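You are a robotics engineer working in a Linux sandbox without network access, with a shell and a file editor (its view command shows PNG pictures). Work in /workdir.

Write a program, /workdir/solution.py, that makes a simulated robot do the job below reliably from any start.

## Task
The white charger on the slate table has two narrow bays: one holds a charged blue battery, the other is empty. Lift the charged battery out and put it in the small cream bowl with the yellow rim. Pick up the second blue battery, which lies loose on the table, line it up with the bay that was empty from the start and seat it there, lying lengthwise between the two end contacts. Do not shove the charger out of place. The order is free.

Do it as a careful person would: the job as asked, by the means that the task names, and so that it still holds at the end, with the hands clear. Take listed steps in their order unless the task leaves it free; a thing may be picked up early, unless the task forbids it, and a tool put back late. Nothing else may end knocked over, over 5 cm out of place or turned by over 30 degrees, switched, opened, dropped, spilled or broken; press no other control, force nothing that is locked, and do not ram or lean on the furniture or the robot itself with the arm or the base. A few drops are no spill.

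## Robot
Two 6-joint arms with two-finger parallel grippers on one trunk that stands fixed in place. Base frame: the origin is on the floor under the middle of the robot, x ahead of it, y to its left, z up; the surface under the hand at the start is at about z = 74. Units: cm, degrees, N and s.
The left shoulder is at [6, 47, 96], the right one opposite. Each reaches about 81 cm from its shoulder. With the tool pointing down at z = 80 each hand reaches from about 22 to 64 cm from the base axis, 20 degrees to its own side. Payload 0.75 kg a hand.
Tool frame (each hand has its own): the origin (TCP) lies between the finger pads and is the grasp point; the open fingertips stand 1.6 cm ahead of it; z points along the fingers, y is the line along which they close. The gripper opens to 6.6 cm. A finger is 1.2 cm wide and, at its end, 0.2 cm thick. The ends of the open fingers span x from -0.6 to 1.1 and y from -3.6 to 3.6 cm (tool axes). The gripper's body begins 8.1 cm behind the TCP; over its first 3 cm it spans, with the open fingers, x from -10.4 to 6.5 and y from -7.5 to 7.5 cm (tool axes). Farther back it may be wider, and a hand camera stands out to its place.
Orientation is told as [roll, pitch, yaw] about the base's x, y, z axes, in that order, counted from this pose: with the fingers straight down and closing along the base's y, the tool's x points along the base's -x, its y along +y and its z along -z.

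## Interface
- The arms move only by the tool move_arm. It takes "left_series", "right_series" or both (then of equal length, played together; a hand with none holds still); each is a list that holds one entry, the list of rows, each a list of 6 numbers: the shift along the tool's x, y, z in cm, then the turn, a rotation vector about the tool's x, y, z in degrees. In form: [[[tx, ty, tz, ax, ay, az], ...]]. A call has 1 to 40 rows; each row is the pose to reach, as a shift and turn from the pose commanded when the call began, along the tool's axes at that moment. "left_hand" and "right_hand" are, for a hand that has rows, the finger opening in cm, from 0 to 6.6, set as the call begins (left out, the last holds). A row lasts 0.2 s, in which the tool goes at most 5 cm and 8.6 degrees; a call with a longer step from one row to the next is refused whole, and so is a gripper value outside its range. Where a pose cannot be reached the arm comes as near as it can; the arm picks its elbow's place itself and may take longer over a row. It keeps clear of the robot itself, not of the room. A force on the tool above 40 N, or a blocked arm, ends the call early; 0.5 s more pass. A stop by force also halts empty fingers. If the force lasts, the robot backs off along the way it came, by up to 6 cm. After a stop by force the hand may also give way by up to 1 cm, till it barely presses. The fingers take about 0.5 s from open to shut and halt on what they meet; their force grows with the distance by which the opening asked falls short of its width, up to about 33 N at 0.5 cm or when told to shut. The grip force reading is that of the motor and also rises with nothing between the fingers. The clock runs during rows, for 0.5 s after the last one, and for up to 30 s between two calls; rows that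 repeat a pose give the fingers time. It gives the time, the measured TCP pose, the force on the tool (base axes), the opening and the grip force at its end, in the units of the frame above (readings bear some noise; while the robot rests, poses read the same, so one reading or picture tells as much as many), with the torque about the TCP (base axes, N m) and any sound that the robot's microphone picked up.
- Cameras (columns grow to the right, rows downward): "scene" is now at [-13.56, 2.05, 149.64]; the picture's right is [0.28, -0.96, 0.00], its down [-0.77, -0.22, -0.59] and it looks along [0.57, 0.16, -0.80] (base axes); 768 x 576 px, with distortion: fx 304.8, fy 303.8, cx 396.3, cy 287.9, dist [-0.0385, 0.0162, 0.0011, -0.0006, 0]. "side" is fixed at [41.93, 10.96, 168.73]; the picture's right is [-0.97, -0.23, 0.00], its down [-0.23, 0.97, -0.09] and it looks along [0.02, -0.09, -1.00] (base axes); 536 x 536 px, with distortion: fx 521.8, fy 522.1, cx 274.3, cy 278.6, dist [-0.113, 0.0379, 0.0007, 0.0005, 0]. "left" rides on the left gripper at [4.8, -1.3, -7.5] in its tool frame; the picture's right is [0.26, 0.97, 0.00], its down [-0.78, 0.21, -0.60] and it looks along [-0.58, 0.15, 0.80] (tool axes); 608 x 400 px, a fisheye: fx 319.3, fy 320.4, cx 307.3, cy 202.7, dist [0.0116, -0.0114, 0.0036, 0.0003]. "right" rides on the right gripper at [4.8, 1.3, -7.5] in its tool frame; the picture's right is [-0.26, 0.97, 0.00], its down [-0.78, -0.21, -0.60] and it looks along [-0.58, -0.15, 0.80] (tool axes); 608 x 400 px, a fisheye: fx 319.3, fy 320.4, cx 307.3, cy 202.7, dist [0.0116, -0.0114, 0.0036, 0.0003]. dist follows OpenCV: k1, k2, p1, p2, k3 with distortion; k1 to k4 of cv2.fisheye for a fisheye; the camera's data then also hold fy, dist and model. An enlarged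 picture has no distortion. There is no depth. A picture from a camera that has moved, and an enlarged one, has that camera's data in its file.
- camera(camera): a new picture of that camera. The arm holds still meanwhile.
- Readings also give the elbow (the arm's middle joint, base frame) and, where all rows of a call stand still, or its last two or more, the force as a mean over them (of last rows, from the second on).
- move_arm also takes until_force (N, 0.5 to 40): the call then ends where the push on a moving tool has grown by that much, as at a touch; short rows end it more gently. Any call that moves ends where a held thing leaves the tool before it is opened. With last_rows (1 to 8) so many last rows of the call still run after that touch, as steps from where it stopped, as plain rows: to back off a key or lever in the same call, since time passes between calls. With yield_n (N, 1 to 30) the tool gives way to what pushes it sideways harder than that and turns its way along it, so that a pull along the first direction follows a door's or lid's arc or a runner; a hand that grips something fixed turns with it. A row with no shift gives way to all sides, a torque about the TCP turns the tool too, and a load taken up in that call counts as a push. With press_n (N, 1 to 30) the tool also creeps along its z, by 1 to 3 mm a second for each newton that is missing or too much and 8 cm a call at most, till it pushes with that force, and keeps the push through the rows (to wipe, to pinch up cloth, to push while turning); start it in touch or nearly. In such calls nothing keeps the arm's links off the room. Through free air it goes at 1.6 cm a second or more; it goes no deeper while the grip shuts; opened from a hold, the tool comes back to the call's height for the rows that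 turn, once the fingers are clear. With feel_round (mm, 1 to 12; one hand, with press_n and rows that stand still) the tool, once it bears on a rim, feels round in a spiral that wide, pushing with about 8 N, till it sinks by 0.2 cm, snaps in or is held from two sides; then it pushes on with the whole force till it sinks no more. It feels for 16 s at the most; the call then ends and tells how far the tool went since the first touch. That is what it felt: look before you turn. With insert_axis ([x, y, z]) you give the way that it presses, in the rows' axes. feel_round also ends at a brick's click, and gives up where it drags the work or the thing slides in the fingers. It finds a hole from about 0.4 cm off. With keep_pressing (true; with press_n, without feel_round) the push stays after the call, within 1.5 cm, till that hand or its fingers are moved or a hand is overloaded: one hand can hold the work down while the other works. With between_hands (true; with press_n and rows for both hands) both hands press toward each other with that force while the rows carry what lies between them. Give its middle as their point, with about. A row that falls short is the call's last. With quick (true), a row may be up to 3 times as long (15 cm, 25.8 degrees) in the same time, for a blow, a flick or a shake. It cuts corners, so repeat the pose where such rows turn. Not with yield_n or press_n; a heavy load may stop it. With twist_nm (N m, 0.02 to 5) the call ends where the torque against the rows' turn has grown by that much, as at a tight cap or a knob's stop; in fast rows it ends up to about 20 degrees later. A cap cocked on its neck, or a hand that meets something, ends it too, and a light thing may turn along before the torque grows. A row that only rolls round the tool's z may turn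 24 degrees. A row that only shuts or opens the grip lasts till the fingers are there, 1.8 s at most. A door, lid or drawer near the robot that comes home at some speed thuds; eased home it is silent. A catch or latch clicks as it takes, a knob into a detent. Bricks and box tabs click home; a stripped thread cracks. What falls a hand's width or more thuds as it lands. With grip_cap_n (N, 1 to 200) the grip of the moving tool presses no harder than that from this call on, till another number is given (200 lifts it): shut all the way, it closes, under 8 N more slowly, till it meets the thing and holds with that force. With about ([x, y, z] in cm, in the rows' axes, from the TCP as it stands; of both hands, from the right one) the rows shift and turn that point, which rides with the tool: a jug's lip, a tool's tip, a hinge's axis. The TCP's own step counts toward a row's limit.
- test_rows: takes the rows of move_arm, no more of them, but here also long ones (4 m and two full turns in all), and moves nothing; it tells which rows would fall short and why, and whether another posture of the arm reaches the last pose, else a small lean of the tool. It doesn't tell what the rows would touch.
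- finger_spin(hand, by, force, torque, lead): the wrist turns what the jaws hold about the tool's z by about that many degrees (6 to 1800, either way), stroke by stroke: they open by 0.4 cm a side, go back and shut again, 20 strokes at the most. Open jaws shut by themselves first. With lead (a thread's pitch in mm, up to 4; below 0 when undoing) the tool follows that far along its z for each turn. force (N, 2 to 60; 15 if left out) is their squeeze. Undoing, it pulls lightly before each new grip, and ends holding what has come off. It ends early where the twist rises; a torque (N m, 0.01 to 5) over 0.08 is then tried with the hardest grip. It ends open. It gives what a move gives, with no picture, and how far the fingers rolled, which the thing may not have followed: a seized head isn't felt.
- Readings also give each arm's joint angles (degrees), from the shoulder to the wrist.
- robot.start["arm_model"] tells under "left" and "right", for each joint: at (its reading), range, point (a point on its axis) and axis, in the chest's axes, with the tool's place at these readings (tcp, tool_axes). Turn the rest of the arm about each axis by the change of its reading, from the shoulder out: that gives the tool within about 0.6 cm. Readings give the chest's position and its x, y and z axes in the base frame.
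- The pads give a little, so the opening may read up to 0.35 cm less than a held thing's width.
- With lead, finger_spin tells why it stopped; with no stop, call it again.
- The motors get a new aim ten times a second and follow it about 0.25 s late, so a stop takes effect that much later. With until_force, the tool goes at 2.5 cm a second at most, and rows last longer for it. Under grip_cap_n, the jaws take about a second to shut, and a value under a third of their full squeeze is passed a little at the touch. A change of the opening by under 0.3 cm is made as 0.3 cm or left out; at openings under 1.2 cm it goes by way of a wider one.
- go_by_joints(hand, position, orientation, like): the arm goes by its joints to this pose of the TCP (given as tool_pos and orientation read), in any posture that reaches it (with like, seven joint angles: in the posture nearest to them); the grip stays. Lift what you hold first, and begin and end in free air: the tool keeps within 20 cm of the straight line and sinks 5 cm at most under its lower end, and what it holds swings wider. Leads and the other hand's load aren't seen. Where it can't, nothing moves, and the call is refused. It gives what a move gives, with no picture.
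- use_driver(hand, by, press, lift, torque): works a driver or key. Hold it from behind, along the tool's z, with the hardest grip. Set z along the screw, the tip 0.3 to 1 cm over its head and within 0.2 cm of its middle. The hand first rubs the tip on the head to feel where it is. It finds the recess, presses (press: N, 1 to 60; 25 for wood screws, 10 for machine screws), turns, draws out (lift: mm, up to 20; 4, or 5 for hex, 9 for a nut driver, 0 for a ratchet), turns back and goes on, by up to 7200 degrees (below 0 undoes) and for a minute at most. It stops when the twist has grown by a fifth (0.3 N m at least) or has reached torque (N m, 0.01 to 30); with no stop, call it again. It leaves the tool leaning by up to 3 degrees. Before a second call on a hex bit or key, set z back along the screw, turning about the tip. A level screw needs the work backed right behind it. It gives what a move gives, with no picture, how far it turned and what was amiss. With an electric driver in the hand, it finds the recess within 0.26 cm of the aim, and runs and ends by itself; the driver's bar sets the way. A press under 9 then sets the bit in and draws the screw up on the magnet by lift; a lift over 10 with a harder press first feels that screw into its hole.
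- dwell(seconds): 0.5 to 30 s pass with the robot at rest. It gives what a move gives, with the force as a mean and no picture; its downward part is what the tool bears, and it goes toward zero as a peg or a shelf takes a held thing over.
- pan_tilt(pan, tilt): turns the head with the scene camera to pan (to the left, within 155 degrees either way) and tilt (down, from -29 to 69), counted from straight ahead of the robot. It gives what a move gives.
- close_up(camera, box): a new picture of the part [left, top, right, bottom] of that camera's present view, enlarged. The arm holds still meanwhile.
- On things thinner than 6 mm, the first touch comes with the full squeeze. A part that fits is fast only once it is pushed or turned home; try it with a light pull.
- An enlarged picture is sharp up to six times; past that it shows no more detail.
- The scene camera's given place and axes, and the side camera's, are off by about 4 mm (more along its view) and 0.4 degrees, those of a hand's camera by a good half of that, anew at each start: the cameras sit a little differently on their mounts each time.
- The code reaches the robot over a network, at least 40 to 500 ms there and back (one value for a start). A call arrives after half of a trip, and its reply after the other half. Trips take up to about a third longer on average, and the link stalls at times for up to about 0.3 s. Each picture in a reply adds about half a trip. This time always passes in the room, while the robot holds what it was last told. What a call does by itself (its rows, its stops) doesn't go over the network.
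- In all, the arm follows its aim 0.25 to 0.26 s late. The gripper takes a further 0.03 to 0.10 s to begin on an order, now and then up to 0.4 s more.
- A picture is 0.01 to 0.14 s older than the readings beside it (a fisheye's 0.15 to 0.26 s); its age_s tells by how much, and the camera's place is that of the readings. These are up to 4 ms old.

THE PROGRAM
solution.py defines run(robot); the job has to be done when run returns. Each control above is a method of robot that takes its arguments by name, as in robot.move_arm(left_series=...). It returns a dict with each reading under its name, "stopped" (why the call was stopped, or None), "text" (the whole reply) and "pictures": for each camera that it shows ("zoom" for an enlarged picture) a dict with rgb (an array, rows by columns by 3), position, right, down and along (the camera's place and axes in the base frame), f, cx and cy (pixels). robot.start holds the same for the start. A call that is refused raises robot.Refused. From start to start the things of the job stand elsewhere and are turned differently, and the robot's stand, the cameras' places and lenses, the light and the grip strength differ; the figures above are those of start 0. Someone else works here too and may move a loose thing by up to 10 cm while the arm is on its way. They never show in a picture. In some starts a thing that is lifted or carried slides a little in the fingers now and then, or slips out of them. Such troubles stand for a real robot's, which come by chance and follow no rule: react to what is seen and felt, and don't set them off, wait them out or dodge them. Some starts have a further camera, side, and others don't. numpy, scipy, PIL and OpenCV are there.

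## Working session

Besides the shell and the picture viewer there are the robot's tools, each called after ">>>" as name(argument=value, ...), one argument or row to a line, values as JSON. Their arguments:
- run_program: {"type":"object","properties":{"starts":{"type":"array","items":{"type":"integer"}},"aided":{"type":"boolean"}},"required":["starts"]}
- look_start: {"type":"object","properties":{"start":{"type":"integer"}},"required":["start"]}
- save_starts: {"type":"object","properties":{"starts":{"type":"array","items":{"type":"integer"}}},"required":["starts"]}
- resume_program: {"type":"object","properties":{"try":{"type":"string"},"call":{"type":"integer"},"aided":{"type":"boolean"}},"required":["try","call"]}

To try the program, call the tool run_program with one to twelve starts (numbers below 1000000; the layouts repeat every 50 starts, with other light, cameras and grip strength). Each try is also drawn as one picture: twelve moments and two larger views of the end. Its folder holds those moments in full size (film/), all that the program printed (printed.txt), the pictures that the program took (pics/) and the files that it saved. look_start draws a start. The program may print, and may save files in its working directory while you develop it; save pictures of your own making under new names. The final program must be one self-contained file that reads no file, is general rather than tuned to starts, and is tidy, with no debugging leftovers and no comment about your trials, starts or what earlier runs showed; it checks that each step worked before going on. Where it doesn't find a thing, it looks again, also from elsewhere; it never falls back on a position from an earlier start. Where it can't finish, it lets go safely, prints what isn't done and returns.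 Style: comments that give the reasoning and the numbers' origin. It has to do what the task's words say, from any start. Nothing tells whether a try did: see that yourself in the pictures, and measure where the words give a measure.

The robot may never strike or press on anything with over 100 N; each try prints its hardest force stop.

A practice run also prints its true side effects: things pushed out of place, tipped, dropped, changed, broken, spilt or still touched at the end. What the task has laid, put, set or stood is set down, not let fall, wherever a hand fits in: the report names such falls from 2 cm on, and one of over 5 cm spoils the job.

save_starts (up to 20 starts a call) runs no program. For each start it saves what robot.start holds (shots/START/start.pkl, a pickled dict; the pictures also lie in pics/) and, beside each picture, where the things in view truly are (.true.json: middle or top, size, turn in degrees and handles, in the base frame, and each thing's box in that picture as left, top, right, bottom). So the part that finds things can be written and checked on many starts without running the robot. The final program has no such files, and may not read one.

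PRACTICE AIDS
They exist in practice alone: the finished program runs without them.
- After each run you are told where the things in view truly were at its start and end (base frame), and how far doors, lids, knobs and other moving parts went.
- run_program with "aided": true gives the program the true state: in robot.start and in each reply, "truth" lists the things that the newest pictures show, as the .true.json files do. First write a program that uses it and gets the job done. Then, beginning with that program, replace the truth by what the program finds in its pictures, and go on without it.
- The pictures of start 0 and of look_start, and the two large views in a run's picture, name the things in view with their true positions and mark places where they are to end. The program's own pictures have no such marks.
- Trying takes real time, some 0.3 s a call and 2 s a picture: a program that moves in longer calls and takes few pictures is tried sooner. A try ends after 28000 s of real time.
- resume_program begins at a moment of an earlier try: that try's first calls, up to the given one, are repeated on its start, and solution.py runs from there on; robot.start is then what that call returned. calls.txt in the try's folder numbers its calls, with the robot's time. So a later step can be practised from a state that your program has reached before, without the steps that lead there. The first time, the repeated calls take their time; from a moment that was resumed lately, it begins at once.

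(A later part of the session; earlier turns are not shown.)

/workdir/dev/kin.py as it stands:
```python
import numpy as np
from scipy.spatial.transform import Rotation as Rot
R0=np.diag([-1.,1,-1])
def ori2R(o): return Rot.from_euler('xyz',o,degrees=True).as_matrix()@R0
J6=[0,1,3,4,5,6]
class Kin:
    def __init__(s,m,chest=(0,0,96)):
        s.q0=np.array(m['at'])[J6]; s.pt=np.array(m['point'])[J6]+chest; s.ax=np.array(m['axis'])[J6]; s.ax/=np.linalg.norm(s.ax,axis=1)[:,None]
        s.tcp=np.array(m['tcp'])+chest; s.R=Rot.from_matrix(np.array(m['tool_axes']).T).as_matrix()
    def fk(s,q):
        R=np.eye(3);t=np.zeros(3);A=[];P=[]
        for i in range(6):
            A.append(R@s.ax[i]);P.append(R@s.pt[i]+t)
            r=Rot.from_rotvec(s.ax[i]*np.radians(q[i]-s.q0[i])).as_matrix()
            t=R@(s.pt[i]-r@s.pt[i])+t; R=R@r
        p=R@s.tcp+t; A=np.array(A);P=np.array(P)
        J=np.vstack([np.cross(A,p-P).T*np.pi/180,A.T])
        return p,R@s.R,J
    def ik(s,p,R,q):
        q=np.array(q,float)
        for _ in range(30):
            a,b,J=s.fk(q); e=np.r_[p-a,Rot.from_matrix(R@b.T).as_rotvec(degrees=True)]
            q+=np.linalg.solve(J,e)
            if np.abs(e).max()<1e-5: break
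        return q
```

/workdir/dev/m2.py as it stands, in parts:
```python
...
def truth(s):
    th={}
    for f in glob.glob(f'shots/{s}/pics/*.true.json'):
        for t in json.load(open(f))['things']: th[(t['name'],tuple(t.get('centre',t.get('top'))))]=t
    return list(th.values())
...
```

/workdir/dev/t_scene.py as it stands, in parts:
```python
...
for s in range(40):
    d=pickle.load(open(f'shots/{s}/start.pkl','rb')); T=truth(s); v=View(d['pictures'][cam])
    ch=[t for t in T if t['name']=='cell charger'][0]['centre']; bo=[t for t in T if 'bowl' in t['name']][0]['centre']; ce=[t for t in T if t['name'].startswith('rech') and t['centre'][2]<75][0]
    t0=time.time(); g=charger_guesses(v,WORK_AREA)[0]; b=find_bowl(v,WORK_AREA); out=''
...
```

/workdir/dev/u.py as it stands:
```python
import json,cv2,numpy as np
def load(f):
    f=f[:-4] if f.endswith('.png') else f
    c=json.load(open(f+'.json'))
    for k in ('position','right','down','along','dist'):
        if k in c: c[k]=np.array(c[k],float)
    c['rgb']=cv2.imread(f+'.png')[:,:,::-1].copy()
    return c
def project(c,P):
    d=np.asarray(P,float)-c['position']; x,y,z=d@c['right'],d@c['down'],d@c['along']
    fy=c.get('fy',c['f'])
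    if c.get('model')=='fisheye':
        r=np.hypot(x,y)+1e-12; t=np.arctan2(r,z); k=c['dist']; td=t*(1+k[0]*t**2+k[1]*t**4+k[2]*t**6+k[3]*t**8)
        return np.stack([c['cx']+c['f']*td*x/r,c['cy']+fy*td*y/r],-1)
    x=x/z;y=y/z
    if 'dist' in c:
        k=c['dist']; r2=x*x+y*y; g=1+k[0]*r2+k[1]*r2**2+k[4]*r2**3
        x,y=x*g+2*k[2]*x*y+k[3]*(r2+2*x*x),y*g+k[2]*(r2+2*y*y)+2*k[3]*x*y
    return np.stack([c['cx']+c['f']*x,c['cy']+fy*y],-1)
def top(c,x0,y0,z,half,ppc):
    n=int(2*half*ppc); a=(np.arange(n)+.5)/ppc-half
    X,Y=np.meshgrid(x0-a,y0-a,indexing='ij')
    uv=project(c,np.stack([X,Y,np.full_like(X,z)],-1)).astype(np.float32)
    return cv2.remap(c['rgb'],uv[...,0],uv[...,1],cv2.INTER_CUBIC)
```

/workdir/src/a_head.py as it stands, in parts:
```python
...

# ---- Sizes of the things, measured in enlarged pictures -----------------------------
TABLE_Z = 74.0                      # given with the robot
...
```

View /workdir/dev/a.png

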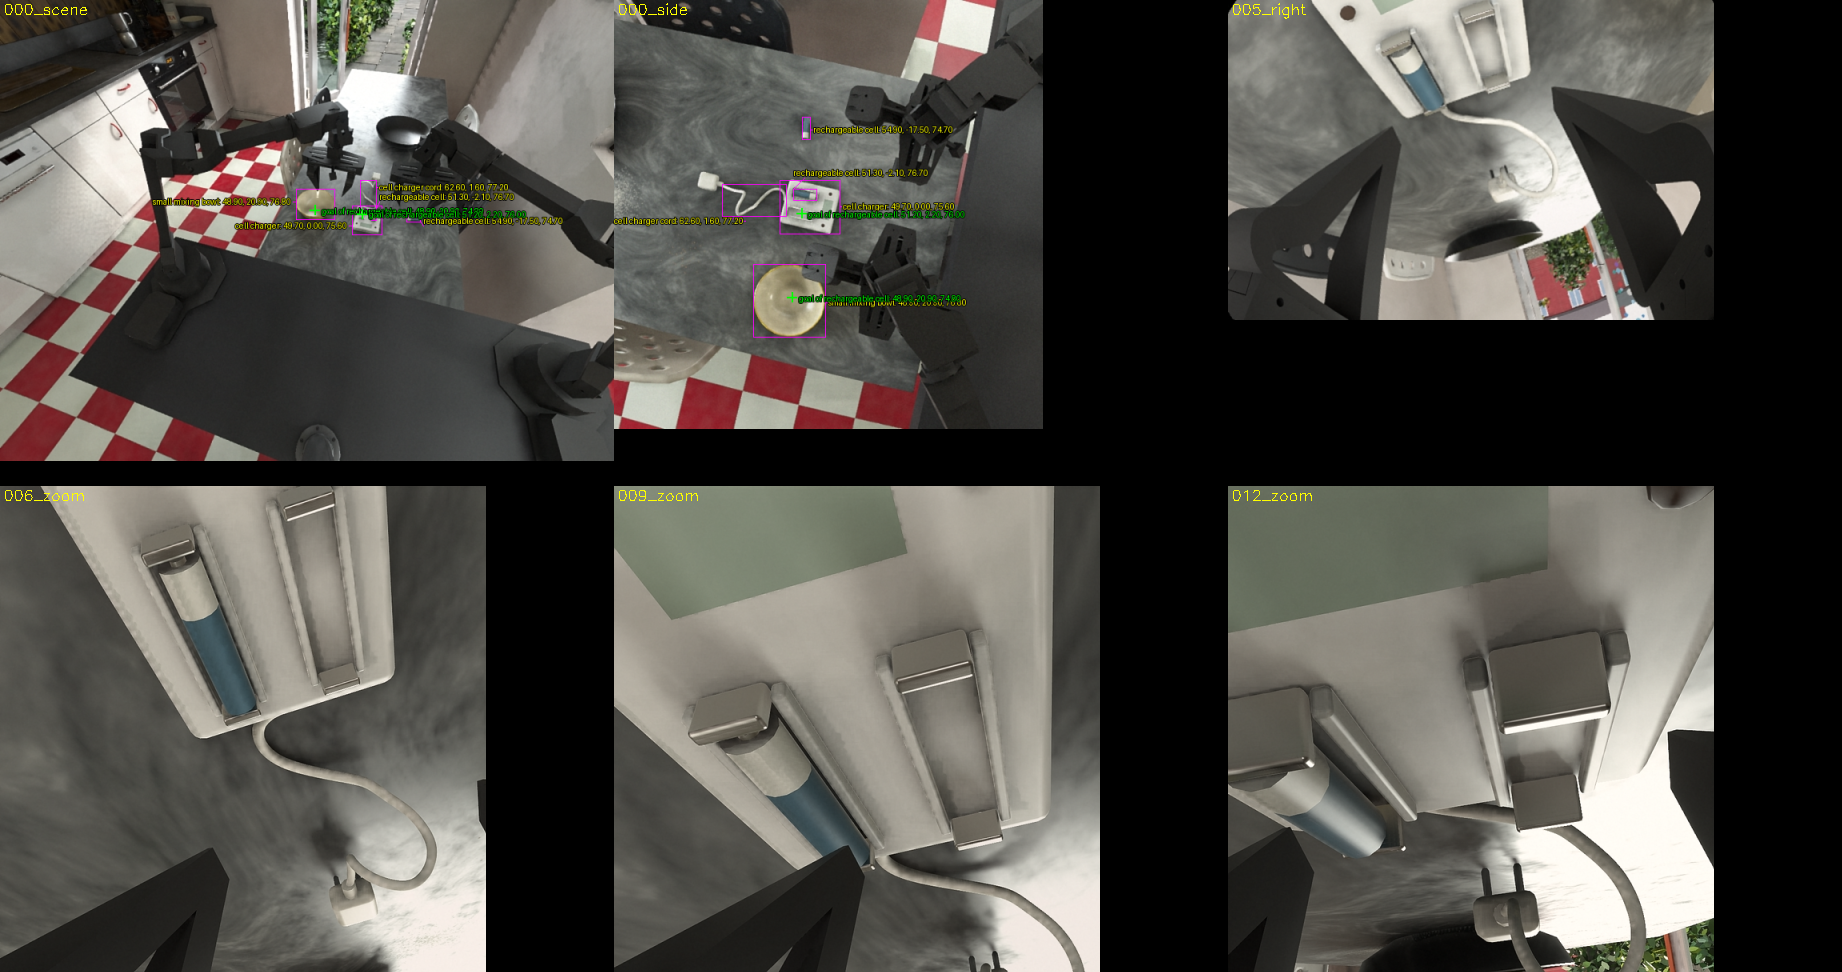

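```bash
cd /workdir && python3 - <<'E'
import sys,pickle; sys.path.insert(0,'dev')
from kin import *
np.set_printoptions(precision=2,suppress=True,linewidth=200,floatmode='fixed',sign=' ')
for run in ('runs/005_start1',):
    d=pickle.load(open(run+'/log.pkl','rb')); K=Kin(d['model']['right'])
    prev=None
    for l in d['log']:
        o=l['o']; q=np.array(o['right_joint angles'])[J6]
        qm=K.ik(np.array(o['right_tool_pos']),ori2R(o['right_orientation']),q); qc=K.ik(l['p'],l['R'],q)
        if prev is not None: print(l['tag'][:5].ljust(5),f"{o['time_s']:6.1f}",'dqc',qc-prev[0],'dq',qm-prev[1],'lag',qc-qm)
        prev=(qc,qm)
E
```

```text
go       8.7 dqc [ 0.00  4.53  2.44 -3.52 -6.23  4.71] dq [ 0.03  4.46  1.73 -3.41 -6.07  4.57] lag [-0.00  0.24  0.44  0.49 -0.63  0.00]
step0   10.9 dqc [-0.38  0.39 -0.74  0.38  0.15 -0.73] dq [-0.19  0.39 -0.07  0.07 -0.16 -0.36] lag [-0.19  0.24 -0.22  0.79 -0.32 -0.37]
step0   12.3 dqc [-0.38  0.40 -0.75  0.38  0.16 -0.73] dq [-0.36  0.44 -0.93  0.55  0.35 -0.78] lag [-0.21  0.20 -0.04  0.62 -0.50 -0.31]
step0   13.8 dqc [-0.38  0.40 -0.77  0.38  0.17 -0.73] dq [-0.45  0.26 -0.55  0.36  0.08 -0.76] lag [-0.14  0.34 -0.25  0.63 -0.41 -0.28]
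step0   16.0 dqc [-0.37  0.41 -0.78  0.38  0.18 -0.73] dq [-0.36  0.39 -0.65  0.31  0.08 -0.63] lag [-0.15  0.37 -0.39  0.70 -0.31 -0.38]
step0   17.4 dqc [-0.37  0.42 -0.80  0.38  0.19 -0.72] dq [-0.34  0.38 -0.76  0.26  0.08 -0.62] lag [-0.19  0.41 -0.42  0.83 -0.20 -0.48]
step0   19.6 dqc [ 0.37 -0.42  0.80 -0.38 -0.19  0.72] dq [ 0.04  0.06 -0.08 -0.05  0.02  0.24] lag [ 0.15 -0.07  0.45  0.50 -0.41  0.01]
step0   20.9 dqc [ 0.37 -0.41  0.78 -0.38 -0.18  0.73] dq [ 0.27  0.02  0.69 -0.24  0.05  0.51] lag [ 0.26 -0.51  0.54  0.36 -0.63  0.22]
step0   22.4 dqc [ 0.38 -0.40  0.77 -0.38 -0.17  0.73] dq [ 0.39  0.01  0.71 -0.36 -0.18  0.78] lag [ 0.24 -0.92  0.60  0.34 -0.63  0.17]
step0   24.6 dqc [ 0.38 -0.40  0.75 -0.38 -0.16  0.73] dq [ 0.32  0.00  0.76 -0.38 -0.09  0.66] lag [ 0.30 -1.32  0.59  0.34 -0.70  0.24]
step0   26.0 dqc [ 0.38 -0.39  0.74 -0.38 -0.15  0.73] dq [ 0.54  0.02  0.88 -0.50 -0.16  0.91] lag [ 0.15 -1.73  0.45  0.47 -0.69  0.07]
step0   28.2 dqc [ 0.39 -0.38  0.73 -0.37 -0.14  0.73] dq [ 0.25 -0.06  0.63 -0.19 -0.10  0.48] lag [ 0.29 -2.05  0.55  0.28 -0.73  0.32]
step0   29.6 dqc [ 0.39 -0.38  0.71 -0.37 -0.13  0.73] dq [ 0.33 -0.31  0.73 -0.40 -0.13  0.74] lag [ 0.35 -2.12  0.53  0.32 -0.73  0.31]
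step0   31.1 dqc [ 0.39 -0.37  0.70 -0.37 -0.12  0.73] dq [ 0.46 -0.34  0.61 -0.45 -0.16  0.82] lag [ 0.29 -2.15  0.62  0.40 -0.69  0.22]
step0   33.2 dqc [ 0.40 -0.36  0.69 -0.37 -0.11  0.73] dq [ 0.44 -0.38  0.74 -0.37 -0.07  0.70] lag [ 0.25 -2.14  0.56  0.40 -0.73  0.26]
step0   34.7 dqc [ 0.40 -0.36  0.67 -0.36 -0.10  0.73] dq [ 0.34 -0.37  0.70 -0.45 -0.25  0.74] lag [ 0.31 -2.12  0.54  0.48 -0.57  0.26]
step0   36.8 dqc [-0.40  0.36 -0.67  0.36  0.10 -0.73] dq [-0.04 -0.08  0.06  0.07  0.02 -0.28] lag [-0.05 -1.68 -0.19  0.78 -0.49 -0.20]
step0   38.2 dqc [-0.40  0.36 -0.69  0.37  0.11 -0.73] dq [-0.39  0.05 -0.61  0.35  0.08 -0.63] lag [-0.06 -1.37 -0.27  0.80 -0.46 -0.31]
step0   39.7 dqc [-0.39  0.37 -0.70  0.37  0.12 -0.73] dq [-0.42 -0.10 -0.69  0.45 -0.04 -0.83] lag [-0.03 -0.90 -0.28  0.72 -0.31 -0.21]
step0   41.8 dqc [-0.39  0.38 -0.71  0.37  0.13 -0.73] dq [-0.35 -0.03 -0.93  0.49  0.18 -0.76] lag [-0.07 -0.49 -0.07  0.60 -0.36 -0.19]
step0   43.2 dqc [-0.39  0.38 -0.73  0.37  0.14 -0.73] dq [-0.30  0.01 -0.56  0.17  0.15 -0.51] lag [-0.16 -0.12 -0.23  0.80 -0.37 -0.41]
step1   45.5 dqc [ 0.27  0.56 -1.06  0.18  0.55 -0.06] dq [-0.04  0.10 -1.14  0.35  0.58 -0.40] lag [ 0.14  0.33 -0.16  0.63 -0.40 -0.07]
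step1   46.9 dqc [ 0.26  0.57 -1.08  0.18  0.56 -0.07] dq [ 0.14  0.75 -1.42  0.25  0.73 -0.10] lag [ 0.27  0.15  0.18  0.57 -0.57 -0.03]
step1   48.2 dqc [ 0.26  0.58 -1.10  0.18  0.57 -0.07] dq [ 0.27  0.51 -0.91  0.12  0.52 -0.07] lag [ 0.26  0.23 -0.01  0.63 -0.52 -0.03]
step1   50.4 dqc [ 0.26  0.59 -1.12  0.18  0.57 -0.08] dq [ 0.28  0.52 -1.15  0.22  0.61 -0.04] lag [ 0.24  0.30  0.02  0.59 -0.56 -0.07]
step1   51.8 dqc [ 0.25  0.60 -1.14  0.18  0.58 -0.08] dq [ 0.16  0.67 -1.13  0.18  0.48 -0.14] lag [ 0.33  0.23  0.01  0.59 -0.46 -0.01]
step1   54.0 dqc [-0.25 -0.60  1.14 -0.18 -0.58  0.08] dq [-0.00  0.00  0.30  0.03 -0.23 -0.09] lag [ 0.08 -0.37  0.85  0.37 -0.82  0.16]
step1   55.4 dqc [-0.26 -0.59  1.12 -0.18 -0.57  0.08] dq [-0.15  0.00  1.13 -0.16 -0.57  0.05] lag [-0.03 -0.96  0.84  0.35 -0.82  0.18]
step1   56.8 dqc [-0.26 -0.58  1.10 -0.18 -0.57  0.07] dq [-0.29 -0.01  1.17 -0.14 -0.65 -0.09] lag [ 0.00 -1.53  0.77  0.31 -0.73  0.34]
step1   59.0 dqc [-0.26 -0.57  1.08 -0.18 -0.56  0.07] dq [-0.18  0.02  1.04 -0.18 -0.47  0.09] lag [-0.08 -2.12  0.82  0.32 -0.82  0.31]
step1   60.4 dqc [-0.27 -0.56  1.06 -0.18 -0.55  0.06] dq [-0.24 -0.52  1.20 -0.16 -0.62  0.05] lag [-0.11 -2.16  0.68  0.29 -0.75  0.32]
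step1   62.6 dqc [-0.27 -0.55  1.05 -0.18 -0.54  0.05] dq [-0.14 -0.48  0.91 -0.28 -0.30  0.32] lag [-0.24 -2.24  0.82  0.39 -1.00  0.06]
step1   64.0 dqc [-0.27 -0.55  1.03 -0.18 -0.54  0.05] dq [-0.35 -0.72  1.37 -0.23 -0.86  0.16] lag [-0.16 -2.06  0.48  0.44 -0.67 -0.05]
step1   65.4 dqc [-0.28 -0.54  1.01 -0.18 -0.53  0.04] dq [-0.21 -0.66  1.07 -0.14 -0.48 -0.04] lag [-0.23 -1.94  0.42  0.40 -0.72  0.03]
step1   67.5 dqc [-0.28 -0.53  1.00 -0.18 -0.52  0.03] dq [-0.39 -0.45  0.98 -0.23 -0.58  0.08] lag [-0.12 -2.02  0.44  0.45 -0.66 -0.02]
step1   68.9 dqc [-0.28 -0.52  0.99 -0.18 -0.52  0.03] dq [-0.29 -0.45  0.87 -0.16 -0.48 -0.00] lag [-0.11 -2.10  0.56  0.44 -0.70  0.01]
step1   71.1 dqc [ 0.28  0.52 -0.99  0.18  0.52 -0.03] dq [-0.02 -0.04 -0.12  0.08  0.18 -0.05] lag [ 0.20 -1.53 -0.30  0.53 -0.36  0.03]
step1   72.5 dqc [ 0.28  0.53 -1.00  0.18  0.52 -0.03] dq [ 0.40 -0.04 -1.12 -0.05  0.56  0.14] lag [ 0.08 -0.95 -0.18  0.77 -0.40 -0.14]
step1   73.8 dqc [ 0.28  0.54 -1.01  0.18  0.53 -0.04] dq [ 0.18 -0.03 -0.99  0.33  0.51 -0.10] lag [ 0.18 -0.38 -0.20  0.62 -0.37 -0.09]
step1   76.0 dqc [ 0.27  0.55 -1.03  0.18  0.54 -0.05] dq [ 0.21  0.01 -0.91  0.10  0.40 -0.05] lag [ 0.24  0.15 -0.32  0.70 -0.23 -0.09]
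step1   77.4 dqc [ 0.27  0.55 -1.05  0.18  0.54 -0.05] dq [ 0.30  0.38 -1.10  0.15  0.62  0.08] lag [ 0.20  0.32 -0.27  0.73 -0.31 -0.22]
step2   79.6 dqc [-0.00 -0.40 -0.13  0.31  0.47 -0.40] dq [ 0.00  0.07 -0.33  0.39  0.57 -0.51] lag [ 0.20 -0.15 -0.07  0.65 -0.42 -0.11]
step2   81.0 dqc [-0.00 -0.39 -0.14  0.31  0.47 -0.40] dq [ 0.01 -0.00 -0.08  0.28  0.37 -0.28] lag [ 0.19 -0.54 -0.14  0.68 -0.32 -0.23]
step2   82.4 dqc [-0.00 -0.39 -0.15  0.30  0.48 -0.39] dq [-0.02 -0.04  0.01  0.29  0.27 -0.39] lag [ 0.21 -0.89 -0.30  0.69 -0.11 -0.23]
step2   84.7 dqc [-0.00 -0.38 -0.17  0.30  0.48 -0.39] dq [ 0.07  0.02 -0.24  0.28  0.67 -0.36] lag [ 0.14 -1.29 -0.23  0.71 -0.30 -0.26]
step2   86.0 dqc [-0.00 -0.37 -0.18  0.29  0.49 -0.38] dq [-0.00 -0.07  0.09  0.20  0.28 -0.21] lag [ 0.15 -1.60 -0.50  0.80 -0.08 -0.44]
step2   88.1 dqc [ 0.00  0.37  0.18 -0.29 -0.49  0.38] dq [ 0.04 -0.07 -0.04 -0.10  0.04  0.15] lag [ 0.11 -1.15 -0.28  0.61 -0.61 -0.20]
step2   89.6 dqc [ 0.00  0.38  0.17 -0.30 -0.48  0.39] dq [ 0.01  0.03 -0.12 -0.13 -0.36  0.23] lag [ 0.09 -0.80  0.01  0.45 -0.73 -0.04]
step2   91.0 dqc [ 0.00  0.39  0.15 -0.30 -0.48  0.39] dq [ 0.00 -0.01  0.04 -0.31 -0.53  0.28] lag [ 0.09 -0.40  0.13  0.45 -0.67  0.08]
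step2   93.1 dqc [ 0.00  0.39  0.14 -0.31 -0.47  0.40] dq [ 0.01 -0.02  0.03 -0.17 -0.50  0.20] lag [ 0.08  0.01  0.24  0.31 -0.65  0.28]
step2   94.5 dqc [ 0.00  0.40  0.13 -0.31 -0.47  0.40] dq [ 0.01  0.18 -0.07 -0.34 -0.34  0.45] lag [ 0.06  0.23  0.45  0.34 -0.78  0.24]
step2   96.7 dqc [ 0.00  0.40  0.12 -0.32 -0.46  0.41] dq [ 0.01  0.37  0.10 -0.45 -0.54  0.65] lag [ 0.06  0.27  0.47  0.47 -0.70 -0.00]
step2   98.0 dqc [ 0.00  0.41  0.11 -0.32 -0.46  0.41] dq [-0.02  0.41 -0.05 -0.21 -0.32  0.26] lag [ 0.08  0.27  0.63  0.36 -0.83  0.15]
step2   99.5 dqc [ 0.00  0.42  0.10 -0.33 -0.45  0.42] dq [ 0.04  0.49  0.01 -0.33 -0.41  0.45] lag [ 0.03  0.20  0.72  0.35 -0.87  0.12]
step2  101.6 dqc [ 0.00  0.42  0.09 -0.34 -0.45  0.42] dq [ 0.00  0.17  0.31 -0.39 -0.57  0.35] lag [ 0.03  0.45  0.50  0.41 -0.75  0.18]
step2  103.0 dqc [ 0.00  0.43  0.08 -0.34 -0.44  0.43] dq [-0.02  0.36  0.12 -0.31 -0.42  0.37] lag [ 0.05  0.52  0.46  0.37 -0.76  0.24]
step2  105.2 dqc [-0.00 -0.43 -0.08  0.34  0.44 -0.43] dq [ 0.03  0.12 -0.03  0.02  0.15  0.05] lag [ 0.03 -0.03  0.41  0.69 -0.47 -0.24]
step2  106.7 dqc [-0.00 -0.42 -0.09  0.34  0.45 -0.42] dq [-0.00 -0.01 -0.03  0.46  0.45 -0.58] lag [ 0.03 -0.44  0.35  0.57 -0.47 -0.08]
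step2  108.1 dqc [-0.00 -0.42 -0.10  0.33  0.45 -0.42] dq [-0.00 -0.04  0.12  0.21  0.28 -0.28] lag [ 0.03 -0.82  0.12  0.69 -0.30 -0.22]
step2  110.3 dqc [-0.00 -0.41 -0.11  0.32  0.46 -0.41] dq [-0.01  0.01 -0.07  0.30  0.40 -0.40] lag [ 0.04 -1.24  0.08  0.72 -0.24 -0.22]
step2  111.7 dqc [-0.00 -0.40 -0.12  0.32  0.46 -0.41] dq [ 0.01 -0.05  0.01  0.19  0.53 -0.20] lag [ 0.03 -1.59 -0.06  0.84 -0.30 -0.43]
up     114.4 dqc [-0.00 -2.84 -1.26  2.21  3.64 -2.91] dq [-0.08 -2.51 -0.88  2.47  3.70 -3.26] lag [ 0.11 -1.91 -0.44  0.59 -0.36 -0.08]
dwell  117.4 dqc [ 0.00  0.00 -0.00  0.00  0.00  0.00] dq [-0.00 -0.13 -0.15  0.04  0.06 -0.04] lag [ 0.11 -1.79 -0.29  0.55 -0.42 -0.04]
dwell  120.4 dqc [-0.00 -0.00  0.00 -0.00 -0.00  0.00] dq [ 0.04 -0.05 -0.19 -0.04  0.15  0.06] lag [ 0.07 -1.74 -0.10  0.59 -0.57 -0.10]
dwell  123.4 dqc [-0.00 -0.00 -0.00  0.00  0.00 -0.00] dq [-0.01 -0.15  0.08 -0.02 -0.16 -0.04] lag [ 0.08 -1.58 -0.18  0.61 -0.41 -0.06]
dwell  126.3 dqc [-0.00 -0.00  0.00  0.00 -0.00 -0.00] dq [-0.01 -0.05 -0.07  0.07  0.04 -0.01] lag [ 0.10 -1.53 -0.11  0.54 -0.45 -0.05]
dwell  129.4 dqc [ 0.00  0.00 -0.00 -0.00  0.00  0.00] dq [ 0.06 -0.08  0.01 -0.13  0.06  0.11] lag [ 0.03 -1.45 -0.12  0.67 -0.52 -0.17]
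dwell  132.4 dqc [ 0.00  0.00 -0.00 -0.00  0.00  0.00] dq [-0.05 -0.07 -0.05  0.12 -0.01 -0.17] lag [ 0.09 -1.38 -0.07  0.55 -0.51  0.01]
rand   135.0 dqc [-1.19  4.62 -0.04  0.79 -2.38 -3.55] dq [-1.10  2.57  0.13  0.66 -2.63 -3.13] lag [ 0.01  0.67 -0.25  0.68 -0.26 -0.42]
rand   136.8 dqc [ 0.74 -0.82 -1.14  0.39 -0.57  7.12] dq [ 0.47  0.04 -0.89  0.41 -0.61  6.66] lag [ 0.28 -0.20 -0.50  0.66 -0.22  0.04]
rand   139.1 dqc [-1.79 -1.47  0.92  1.09  2.60 -7.43] dq [-1.42 -0.07  0.12  1.27  2.74 -7.03] lag [-0.09 -1.59  0.30  0.48 -0.36 -0.36]
rand   140.7 dqc [ 2.68  1.88  1.46 -4.26 -2.37  5.71] dq [ 2.53  0.09  1.43 -4.22 -2.02  5.40] lag [ 0.07  0.20  0.33  0.44 -0.71 -0.05]
rand   143.3 dqc [-2.10 -4.00  1.69  4.43 -3.09 -3.60] dq [-1.88 -1.72  1.34  4.15 -2.90 -3.23] lag [-0.15 -2.08  0.67  0.72 -0.91 -0.42]
rand   144.9 dqc [ 0.75  3.58 -0.87 -5.17 -0.32  6.42] dq [ 0.59  0.82  0.07 -5.22 -0.73  6.55] lag [ 0.01  0.68 -0.27  0.77 -0.50 -0.55]
rand   147.3 dqc [ 1.91  0.06 -5.72  2.10  7.71 -2.69] dq [ 2.06  0.25 -5.45  1.69  7.51 -2.44] lag [-0.14  0.49 -0.54  1.19 -0.29 -0.80]
rand   149.0 dqc [ -1.75  -2.17   8.85  -4.72 -10.68   3.83] dq [-1.37  0.06  7.78 -4.71 -9.99  4.02] lag [-0.52 -1.75  0.53  1.18 -0.98 -0.99]
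rand   151.3 dqc [ 2.61  2.03 -8.31  5.86 12.49 -2.45] dq [ 2.13  0.11 -7.68  5.87 12.03 -2.66] lag [-0.04  0.16 -0.10  1.18 -0.52 -0.78]
rand   152.9 dqc [ -1.53  -2.91   9.47  -8.20 -10.22   8.06] dq [ -1.42  -0.82   8.95  -7.79 -10.04   7.71] lag [-0.16 -1.92  0.42  0.77 -0.70 -0.43]
rand   155.2 dqc [-0.59  1.37 -0.45  1.54 -1.48 -5.25] dq [-0.66 -0.06  0.06  1.79 -1.48 -5.37] lag [-0.09 -0.49 -0.09  0.52 -0.70 -0.31]
rand   156.8 dqc [ 1.83  2.67 -8.01  5.50  7.81 -6.73] dq [ 1.66  1.68 -7.53  4.67  7.27 -6.18] lag [ 0.09  0.50 -0.57  1.35 -0.16 -0.86]
rand   159.2 dqc [-1.10 -0.47  0.23  1.41 -2.03 -1.59] dq [-0.82  0.03 -0.11  1.42 -1.32 -1.58] lag [-0.19 -0.00 -0.23  1.34 -0.87 -0.87]
rand   160.8 dqc [-2.16 -1.36  1.13 -0.05 -0.70 -0.70] dq [-2.35 -0.06  0.24  0.85 -0.89 -1.49] lag [-0.00 -1.31  0.65  0.44 -0.67 -0.09]
rand   163.3 dqc [ 2.32 -1.48  4.37 -6.20 -4.46  8.90] dq [ 2.05 -0.94  4.96 -6.50 -4.91  8.94] lag [ 0.27 -1.84  0.07  0.73 -0.23 -0.13]
rand   165.0 dqc [ -2.62   5.28  -7.35  11.50   2.50 -12.58] dq [ -2.39   3.03  -7.02  11.72   2.48 -12.80] lag [ 0.04  0.41 -0.25  0.52 -0.20  0.09]
rand   167.6 dqc [ 3.84 -4.54  3.85 -8.31  2.83 12.86] dq [ 3.69 -2.01  3.20 -8.69  2.67 13.37] lag [ 0.19 -2.12  0.39  0.90 -0.04 -0.41]
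rand   169.2 dqc [-2.25  3.39 -2.46  1.54 -2.06 -7.34] dq [-2.03  1.10 -1.93  1.73 -1.59 -7.44] lag [-0.02  0.17 -0.14  0.71 -0.51 -0.31]
rand   171.6 dqc [ 2.75 -1.58 -0.14 -1.01  8.02  6.25] dq [ 2.54  0.05 -0.32 -0.66  7.48  5.86] lag [ 0.18 -1.46  0.04  0.36  0.03  0.08]
rand   173.2 dqc [-2.76  0.27 -2.76  3.04  1.04 -5.43] dq [-2.30 -0.04 -2.62  2.31  1.17 -4.59] lag [-0.27 -1.14 -0.10  1.09 -0.09 -0.76]
rand   175.7 dqc [ 1.31 -3.65  8.07 -6.20 -7.42  7.10] dq [ 0.76 -2.15  6.65 -5.17 -6.46  5.83] lag [ 0.28 -2.65  1.33  0.06 -1.06  0.51]
rand   177.5 dqc [-2.52  3.79 -2.46  3.48 -1.02 -6.60] dq [-2.21  0.82 -0.71  2.60 -1.95 -5.35] lag [-0.04  0.33 -0.43  0.94 -0.12 -0.74]
rand   179.8 dqc [ 0.28  0.53 -2.50  3.46  1.58 -2.81] dq [ 0.14  0.62 -2.72  3.62  1.53 -3.30] lag [ 0.10  0.23 -0.21  0.78 -0.07 -0.25]
rand   181.4 dqc [-0.63 -1.01  0.25  0.04  0.69  2.27] dq [-0.37  0.03 -0.15  0.25  1.10  1.98] lag [-0.15 -0.81  0.19  0.57 -0.48  0.03]
far    184.2 dqc [  1.85  -9.32   4.76  15.48   8.88 -12.65] dq [  1.69  -8.07   4.70  15.10   8.24 -11.99] lag [ 0.01 -2.06  0.25  0.95  0.17 -0.62]
far    187.2 dqc [ -4.06   2.99   3.07  -8.58 -11.10 -23.53] dq [ -3.82   0.60   2.88  -8.30 -10.49 -23.56] lag [-0.23  0.33  0.44  0.67 -0.44 -0.59]
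far    190.9 dqc [  9.12   7.61  -5.96 -31.08   5.18  80.74] dq [  8.70   7.47  -4.83 -31.28   4.70  80.54] lag [ 0.19  0.46 -0.69  0.88  0.03 -0.39]
far    194.5 dqc [ -5.96 -10.93  -2.61  48.45  28.14 -64.16] dq [ -5.54  -8.45  -3.02  48.58  28.07 -64.09] lag [-0.23 -2.02 -0.28  0.75  0.10 -0.46]
```

```bash
cd /workdir && python3 - <<'E'
import sys,pickle; sys.path.insert(0,'dev')
from kin import *
np.set_printoptions(precision=2,suppress=True,linewidth=200,floatmode='fixed',sign=' ')
for run in ('runs/005_start1','runs/005_start9'):
    d=pickle.load(open(run+'/log.pkl','rb')); K=Kin(d['model']['right'])
    for l in d['log'][48:70]:
        o=l['o']; q=np.array(o['right_joint angles'])[J6]
        p,R,J=K.fk(q)
        print(l['tag'][:5].ljust(5),f"{o['time_s']:6.1f}",q,np.array(o['right_tool_pos']),np.array(o['right_orientation']),'fk-read',p-o['right_tool_pos'],Rot.from_matrix(R@ori2R(o['right_orientation']).T).as_rotvec(degrees=True),np.array(o['left_tool_pos']))
E
```

```text
step2   89.6 [ 55.20  37.20  82.60 -28.00  40.80  75.70] [43.21 -4.26 83.89] [  9.60 -27.30  -4.70] fk-read [-0.04  0.00 -0.02] [-0.07  0.03  0.08] [  35.94   36.14  104.98]
step2   91.0 [ 55.20  37.20  82.50 -28.30  40.30  76.10] [43.30 -4.12 83.96] [ 10.10 -27.60  -4.80] fk-read [-0.00  0.05  0.04] [ 0.07 -0.01 -0.05] [  35.94   36.14  104.98]
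step2   93.1 [ 55.20  37.20  82.60 -28.60  39.80  76.30] [43.35 -3.97 84.02] [ 10.60 -27.80  -4.90] fk-read [ 0.01  0.00 -0.00] [-0.07 -0.06  0.00] [  35.93   36.14  104.98]
step2   94.5 [ 55.20  37.30  82.60 -28.90  39.40  76.70] [43.43 -3.87 83.95] [ 10.90 -28.00  -5.10] fk-read [ 0.00 -0.01  0.03] [-0.01 -0.05  0.03] [  35.93   36.14  104.99]
step2   96.7 [ 55.20  37.70  82.60 -29.30  39.00  77.30] [43.47 -3.83 83.62] [ 11.10 -28.10  -5.30] fk-read [ 0.02 -0.01  0.04] [-0.08 -0.03 -0.01] [  35.93   36.14  104.99]
step2   98.0 [ 55.20  38.10  82.60 -29.50  38.50  77.60] [43.51 -3.80 83.29] [ 11.10 -28.10  -5.30] fk-read [-0.00  0.04  0.04] [ 0.07 -0.04  0.04] [  35.93   36.14  104.99]
step2   99.5 [ 55.20  38.60  82.70 -29.80  38.10  78.00] [43.50 -3.75 82.87] [ 11.10 -28.10  -5.30] fk-read [-0.01 -0.04 -0.03] [-0.04  0.04  0.02] [  35.93   36.14  104.99]
step2  101.6 [ 55.20  38.80  82.90 -30.20  37.60  78.40] [43.48 -3.76 82.61] [ 11.20 -28.20  -5.20] fk-read [ 0.03 -0.02 -0.00] [-0.02  0.01 -0.05] [  35.93   36.14  105.00]
step2  103.0 [ 55.20  39.20  83.00 -30.50  37.20  78.80] [43.49 -3.78 82.25] [ 11.20 -28.20  -5.20] fk-read [ 0.01 -0.01 -0.03] [-0.04  0.04 -0.07] [  35.93   36.14  105.00]
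step2  105.2 [ 55.20  39.20  83.10 -30.50  37.20  78.80] [43.45 -3.82 82.13] [ 11.00 -28.10  -5.20] fk-read [ 0.01 -0.02  0.03] [ 0.05 -0.02  0.02] [  35.93   36.14  105.00]
step2  106.7 [ 55.20  39.20  83.10 -30.10  37.60  78.30] [43.35 -3.93 82.07] [ 10.50 -27.80  -4.90] fk-read [ 0.02 -0.02  0.02] [ 0.07 -0.04  0.01] [  35.93   36.14  105.01]
step2  108.1 [ 55.20  39.20  83.10 -29.80  38.00  77.90] [43.26 -4.06 82.00] [ 10.10 -27.60  -4.70] fk-read [ 0.03 -0.00  0.02] [ 0.02 -0.01  0.01] [  35.93   36.14  105.01]
step2  110.3 [ 55.20  39.20  83.00 -29.50  38.50  77.50] [43.21 -4.15 81.97] [  9.70 -27.40  -4.50] fk-read [ 0.02 -0.01  0.04] [-0.03 -0.00 -0.02] [  35.93   36.14  105.01]
step2  111.7 [ 55.20  39.20  83.00 -29.20  38.90  77.20] [43.13 -4.30 81.95] [  9.20 -27.20  -4.40] fk-read [ 0.02  0.03 -0.00] [ 0.05  0.05  0.05] [  35.93   36.14  105.01]
up     114.4 [ 55.20  36.70  82.20 -26.90  42.70  74.10] [43.03 -4.52 84.38] [  8.40 -26.70  -4.00] fk-read [-0.05 -0.01 -0.05] [-0.12  0.04  0.03] [  35.93   36.14  105.02]
dwell  117.4 [ 55.20  36.60  82.00 -26.90  42.70  74.10] [43.08 -4.45 84.58] [  8.60 -26.80  -4.10] fk-read [-0.02  0.03 -0.04] [-0.05 -0.02  0.04] [  35.92   36.14  105.02]
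dwell  120.4 [ 55.20  36.50  81.90 -26.90  42.70  74.10] [43.11 -4.38 84.73] [  8.70 -26.90  -4.20] fk-read [-0.01  0.02 -0.03] [ 0.04 -0.03  0.10] [  35.93   36.12  105.03]
dwell  123.4 [ 55.20  36.40  81.90 -26.90  42.70  74.10] [43.13 -4.35 84.85] [  8.90 -27.00  -4.20] fk-read [-0.02  0.01 -0.06] [-0.05  0.03  0.01] [  35.93   36.12  105.03]
dwell  126.3 [ 55.20  36.30  81.90 -26.90  42.70  74.10] [43.15 -4.33 84.93] [  9.00 -27.00  -4.30] fk-read [-0.03  0.01 -0.04] [-0.06 -0.02  0.06] [  35.93   36.12  105.03]
dwell  129.4 [ 55.20  36.20  81.90 -26.90  42.70  74.10] [43.13 -4.31 85.01] [  9.00 -27.10  -4.30] fk-read [ 0.00  0.00 -0.02] [ 0.03  0.02  0.06] [  35.93   36.12  105.04]
dwell  132.4 [ 55.20  36.10  81.90 -26.90  42.70  74.10] [43.17 -4.30 85.10] [  9.10 -27.10  -4.30] fk-read [-0.02  0.01 -0.01] [ 0.02 -0.03  0.02] [  35.93   36.12  105.04]
rand   135.0 [ 54.10  38.70  82.00 -26.30  40.20  71.00] [43.73 -4.62 82.67] [  7.90 -26.40  -1.40] fk-read [-0.02 -0.03 -0.02] [-0.10 -0.03 -0.02] [  35.93   36.12  105.04]
step2   73.3 [ 50.60  42.40  72.30 -22.60  42.90  66.60] [48.10 -4.02 84.08] [ 10.60 -26.90  -5.00] fk-read [-0.01  0.01 -0.00] [ 0.03  0.03  0.03] [  36.05   36.07  104.79]
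step2   74.5 [ 50.60  42.40  72.30 -22.80  42.40  67.00] [48.21 -3.87 84.14] [ 11.10 -27.20  -5.30] fk-read [-0.02 -0.01  0.01] [ 0.09  0.05  0.02] [  36.05   36.07  104.79]
step2   76.2 [ 50.60  42.40  72.30 -23.00  41.90  67.10] [48.29 -3.75 84.20] [ 11.60 -27.40  -5.40] fk-read [-0.00  0.00  0.03] [ 0.00 -0.06  0.06] [  36.05   36.07  104.80]
step2   77.4 [ 50.60  42.60  72.30 -23.20  41.40  67.50] [48.32 -3.66 84.11] [ 11.90 -27.60  -5.60] fk-read [ 0.04  0.01 -0.01] [ 0.08 -0.01  0.04] [  36.04   36.07  104.80]
step2   79.0 [ 50.60  43.00  72.40 -23.40  41.10  67.70] [48.33 -3.67 83.73] [ 11.90 -27.60  -5.50] fk-read [ 0.01 -0.01 -0.07] [-0.08  0.06 -0.04] [  36.04   36.07  104.81]
step2   80.2 [ 50.60  43.30  72.40 -23.60  40.70  68.00] [48.36 -3.62 83.40] [ 11.90 -27.60  -5.50] fk-read [ 0.02 -0.01  0.01] [ 0.04 -0.02 -0.08] [  36.04   36.07  104.81]
step2   81.4 [ 50.60  43.70  72.50 -24.00  40.10  68.50] [48.41 -3.59 83.05] [ 12.10 -27.70  -5.70] fk-read [ 0.03 -0.01 -0.02] [-0.01 -0.05 -0.01] [  36.04   36.07  104.81]
step2   83.0 [ 50.60  43.90  72.70 -24.20  39.60  68.70] [48.40 -3.62 82.69] [ 12.10 -27.70  -5.60] fk-read [ 0.03  0.04  0.09] [ 0.07 -0.12 -0.01] [  36.04   36.08  104.82]
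step2   84.3 [ 50.60  44.50  72.80 -24.30  39.40  68.80] [48.32 -3.66 82.10] [ 11.70 -27.50  -5.40] fk-read [ 0.03 -0.02  0.01] [ 0.02 -0.05  0.01] [  36.04   36.08  104.82]
step2   85.9 [ 50.60  44.60  72.80 -24.30  39.40  68.80] [48.31 -3.67 82.06] [ 11.70 -27.50  -5.40] fk-read [ 0.02 -0.03 -0.05] [-0.06  0.01  0.01] [  36.04   36.08  104.82]
step2   87.2 [ 50.60  44.60  72.80 -24.10  39.80  68.60] [48.24 -3.79 81.99] [ 11.30 -27.30  -5.20] fk-read [ 0.01 -0.01 -0.05] [-0.03  0.06 -0.07] [  36.04   36.08  104.83]
step2   88.4 [ 50.60  44.50  72.80 -23.90  40.30  68.40] [48.16 -3.91 81.94] [ 10.90 -27.00  -5.10] fk-read [ 0.01 -0.01  0.04] [-0.02 -0.01 -0.09] [  36.04   36.08  104.83]
step2   90.0 [ 50.60  44.50  72.80 -23.70  40.70  68.10] [48.06 -4.00 81.90] [ 10.50 -26.80  -4.90] fk-read [ 0.03 -0.02  0.02] [-0.04  0.03 -0.08] [  36.04   36.08  104.83]
step2   91.3 [ 50.60  44.50  72.80 -23.50  41.20  67.90] [47.97 -4.10 81.87] [ 10.10 -26.50  -4.80] fk-read [ 0.02 -0.06 -0.03] [-0.10  0.03 -0.09] [  36.02   36.08  104.84]
up      93.3 [ 50.70  42.40  71.60 -21.80  44.80  65.50] [47.89 -4.14 84.33] [  9.50 -26.20  -4.40] fk-read [-0.04  0.00 -0.10] [-0.09  0.10  0.01] [  36.02   36.08  104.84]
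dwell   96.1 [ 50.70  42.30  71.50 -21.80  44.80  65.50] [47.95 -4.09 84.47] [  9.60 -26.30  -4.50] fk-read [-0.06  0.01 -0.08] [-0.02  0.08  0.07] [  36.02   36.08  104.85]
dwell   98.9 [ 50.70  42.20  71.40 -21.80  44.80  65.50] [47.98 -4.06 84.64] [  9.80 -26.30  -4.50] fk-read [-0.04  0.03 -0.08] [-0.04 -0.03 -0.02] [  36.02   36.08  104.85]
dwell  101.7 [ 50.70  42.10  71.30 -21.80  44.90  65.50] [47.99 -4.03 84.74] [  9.90 -26.40  -4.60] fk-read [-0.02  0.03 -0.02] [-0.05 -0.00  0.00] [  36.02   36.08  104.86]
dwell  104.5 [ 50.70  42.00  71.30 -21.80  44.90  65.50] [48.01 -4.00 84.83] [ 10.00 -26.50  -4.70] fk-read [-0.03  0.01 -0.01] [-0.05  0.04  0.06] [  36.02   36.08  104.86]
dwell  107.2 [ 50.60  41.90  71.20 -21.80  44.90  65.50] [48.04 -3.97 84.92] [ 10.10 -26.50  -4.70] fk-read [ 0.06 -0.04  0.07] [ 0.01 -0.08 -0.09] [  36.02   36.08  104.87]
dwell  110.0 [ 50.60  41.90  71.20 -21.80  44.90  65.50] [48.07 -3.96 85.04] [ 10.20 -26.60  -4.70] fk-read [ 0.03 -0.05 -0.05] [-0.07  0.03 -0.13] [  36.02   36.08  104.87]
rand   112.1 [ 49.70  44.50  71.20 -21.20  42.90  62.30] [48.56 -4.42 82.49] [  8.50 -26.00  -1.70] fk-read [ 0.00 -0.00 -0.05] [-0.03  0.03 -0.03] [  36.01   36.08  104.87]
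```

```bash
cd /workdir && python3 - <<'E'
import sys,pickle; sys.path.insert(0,'dev')
from u import *; from m2 import truth
ims=[]
for s in (4,7,8,10,12,15,24,28):
    d=pickle.load(open(f'shots/{s}/start.pkl','rb')); c=d['pictures']['scene']
    im=c['rgb'][:,:,::-1].copy()
    T=truth(s); ch=[t for t in T if t['name']=='cell charger'][0]['centre']
    u,v=project(c,[50,ch[1],80]); u=int(np.clip(u,190,768-190)); v=int(np.clip(v,130,576-100))
    im=cv2.resize(im[v-130:v+90,u-190:u+190],None,fx=1.25,fy=1.25,interpolation=cv2.INTER_CUBIC); cv2.putText(im,str(s),(3,14),0,0.5,(0,255,255),1)
    t=top(d['pictures']['side'],55,ch[1],74,55,2.5)[:,:,::-1]
    ims.append(np.hstack([im,t]))
cv2.imwrite('dev/a.png',np.vstack([np.hstack(ims[i:i+2]) for i in range(0,8,2)]))
E
```

```text
(no output)
```

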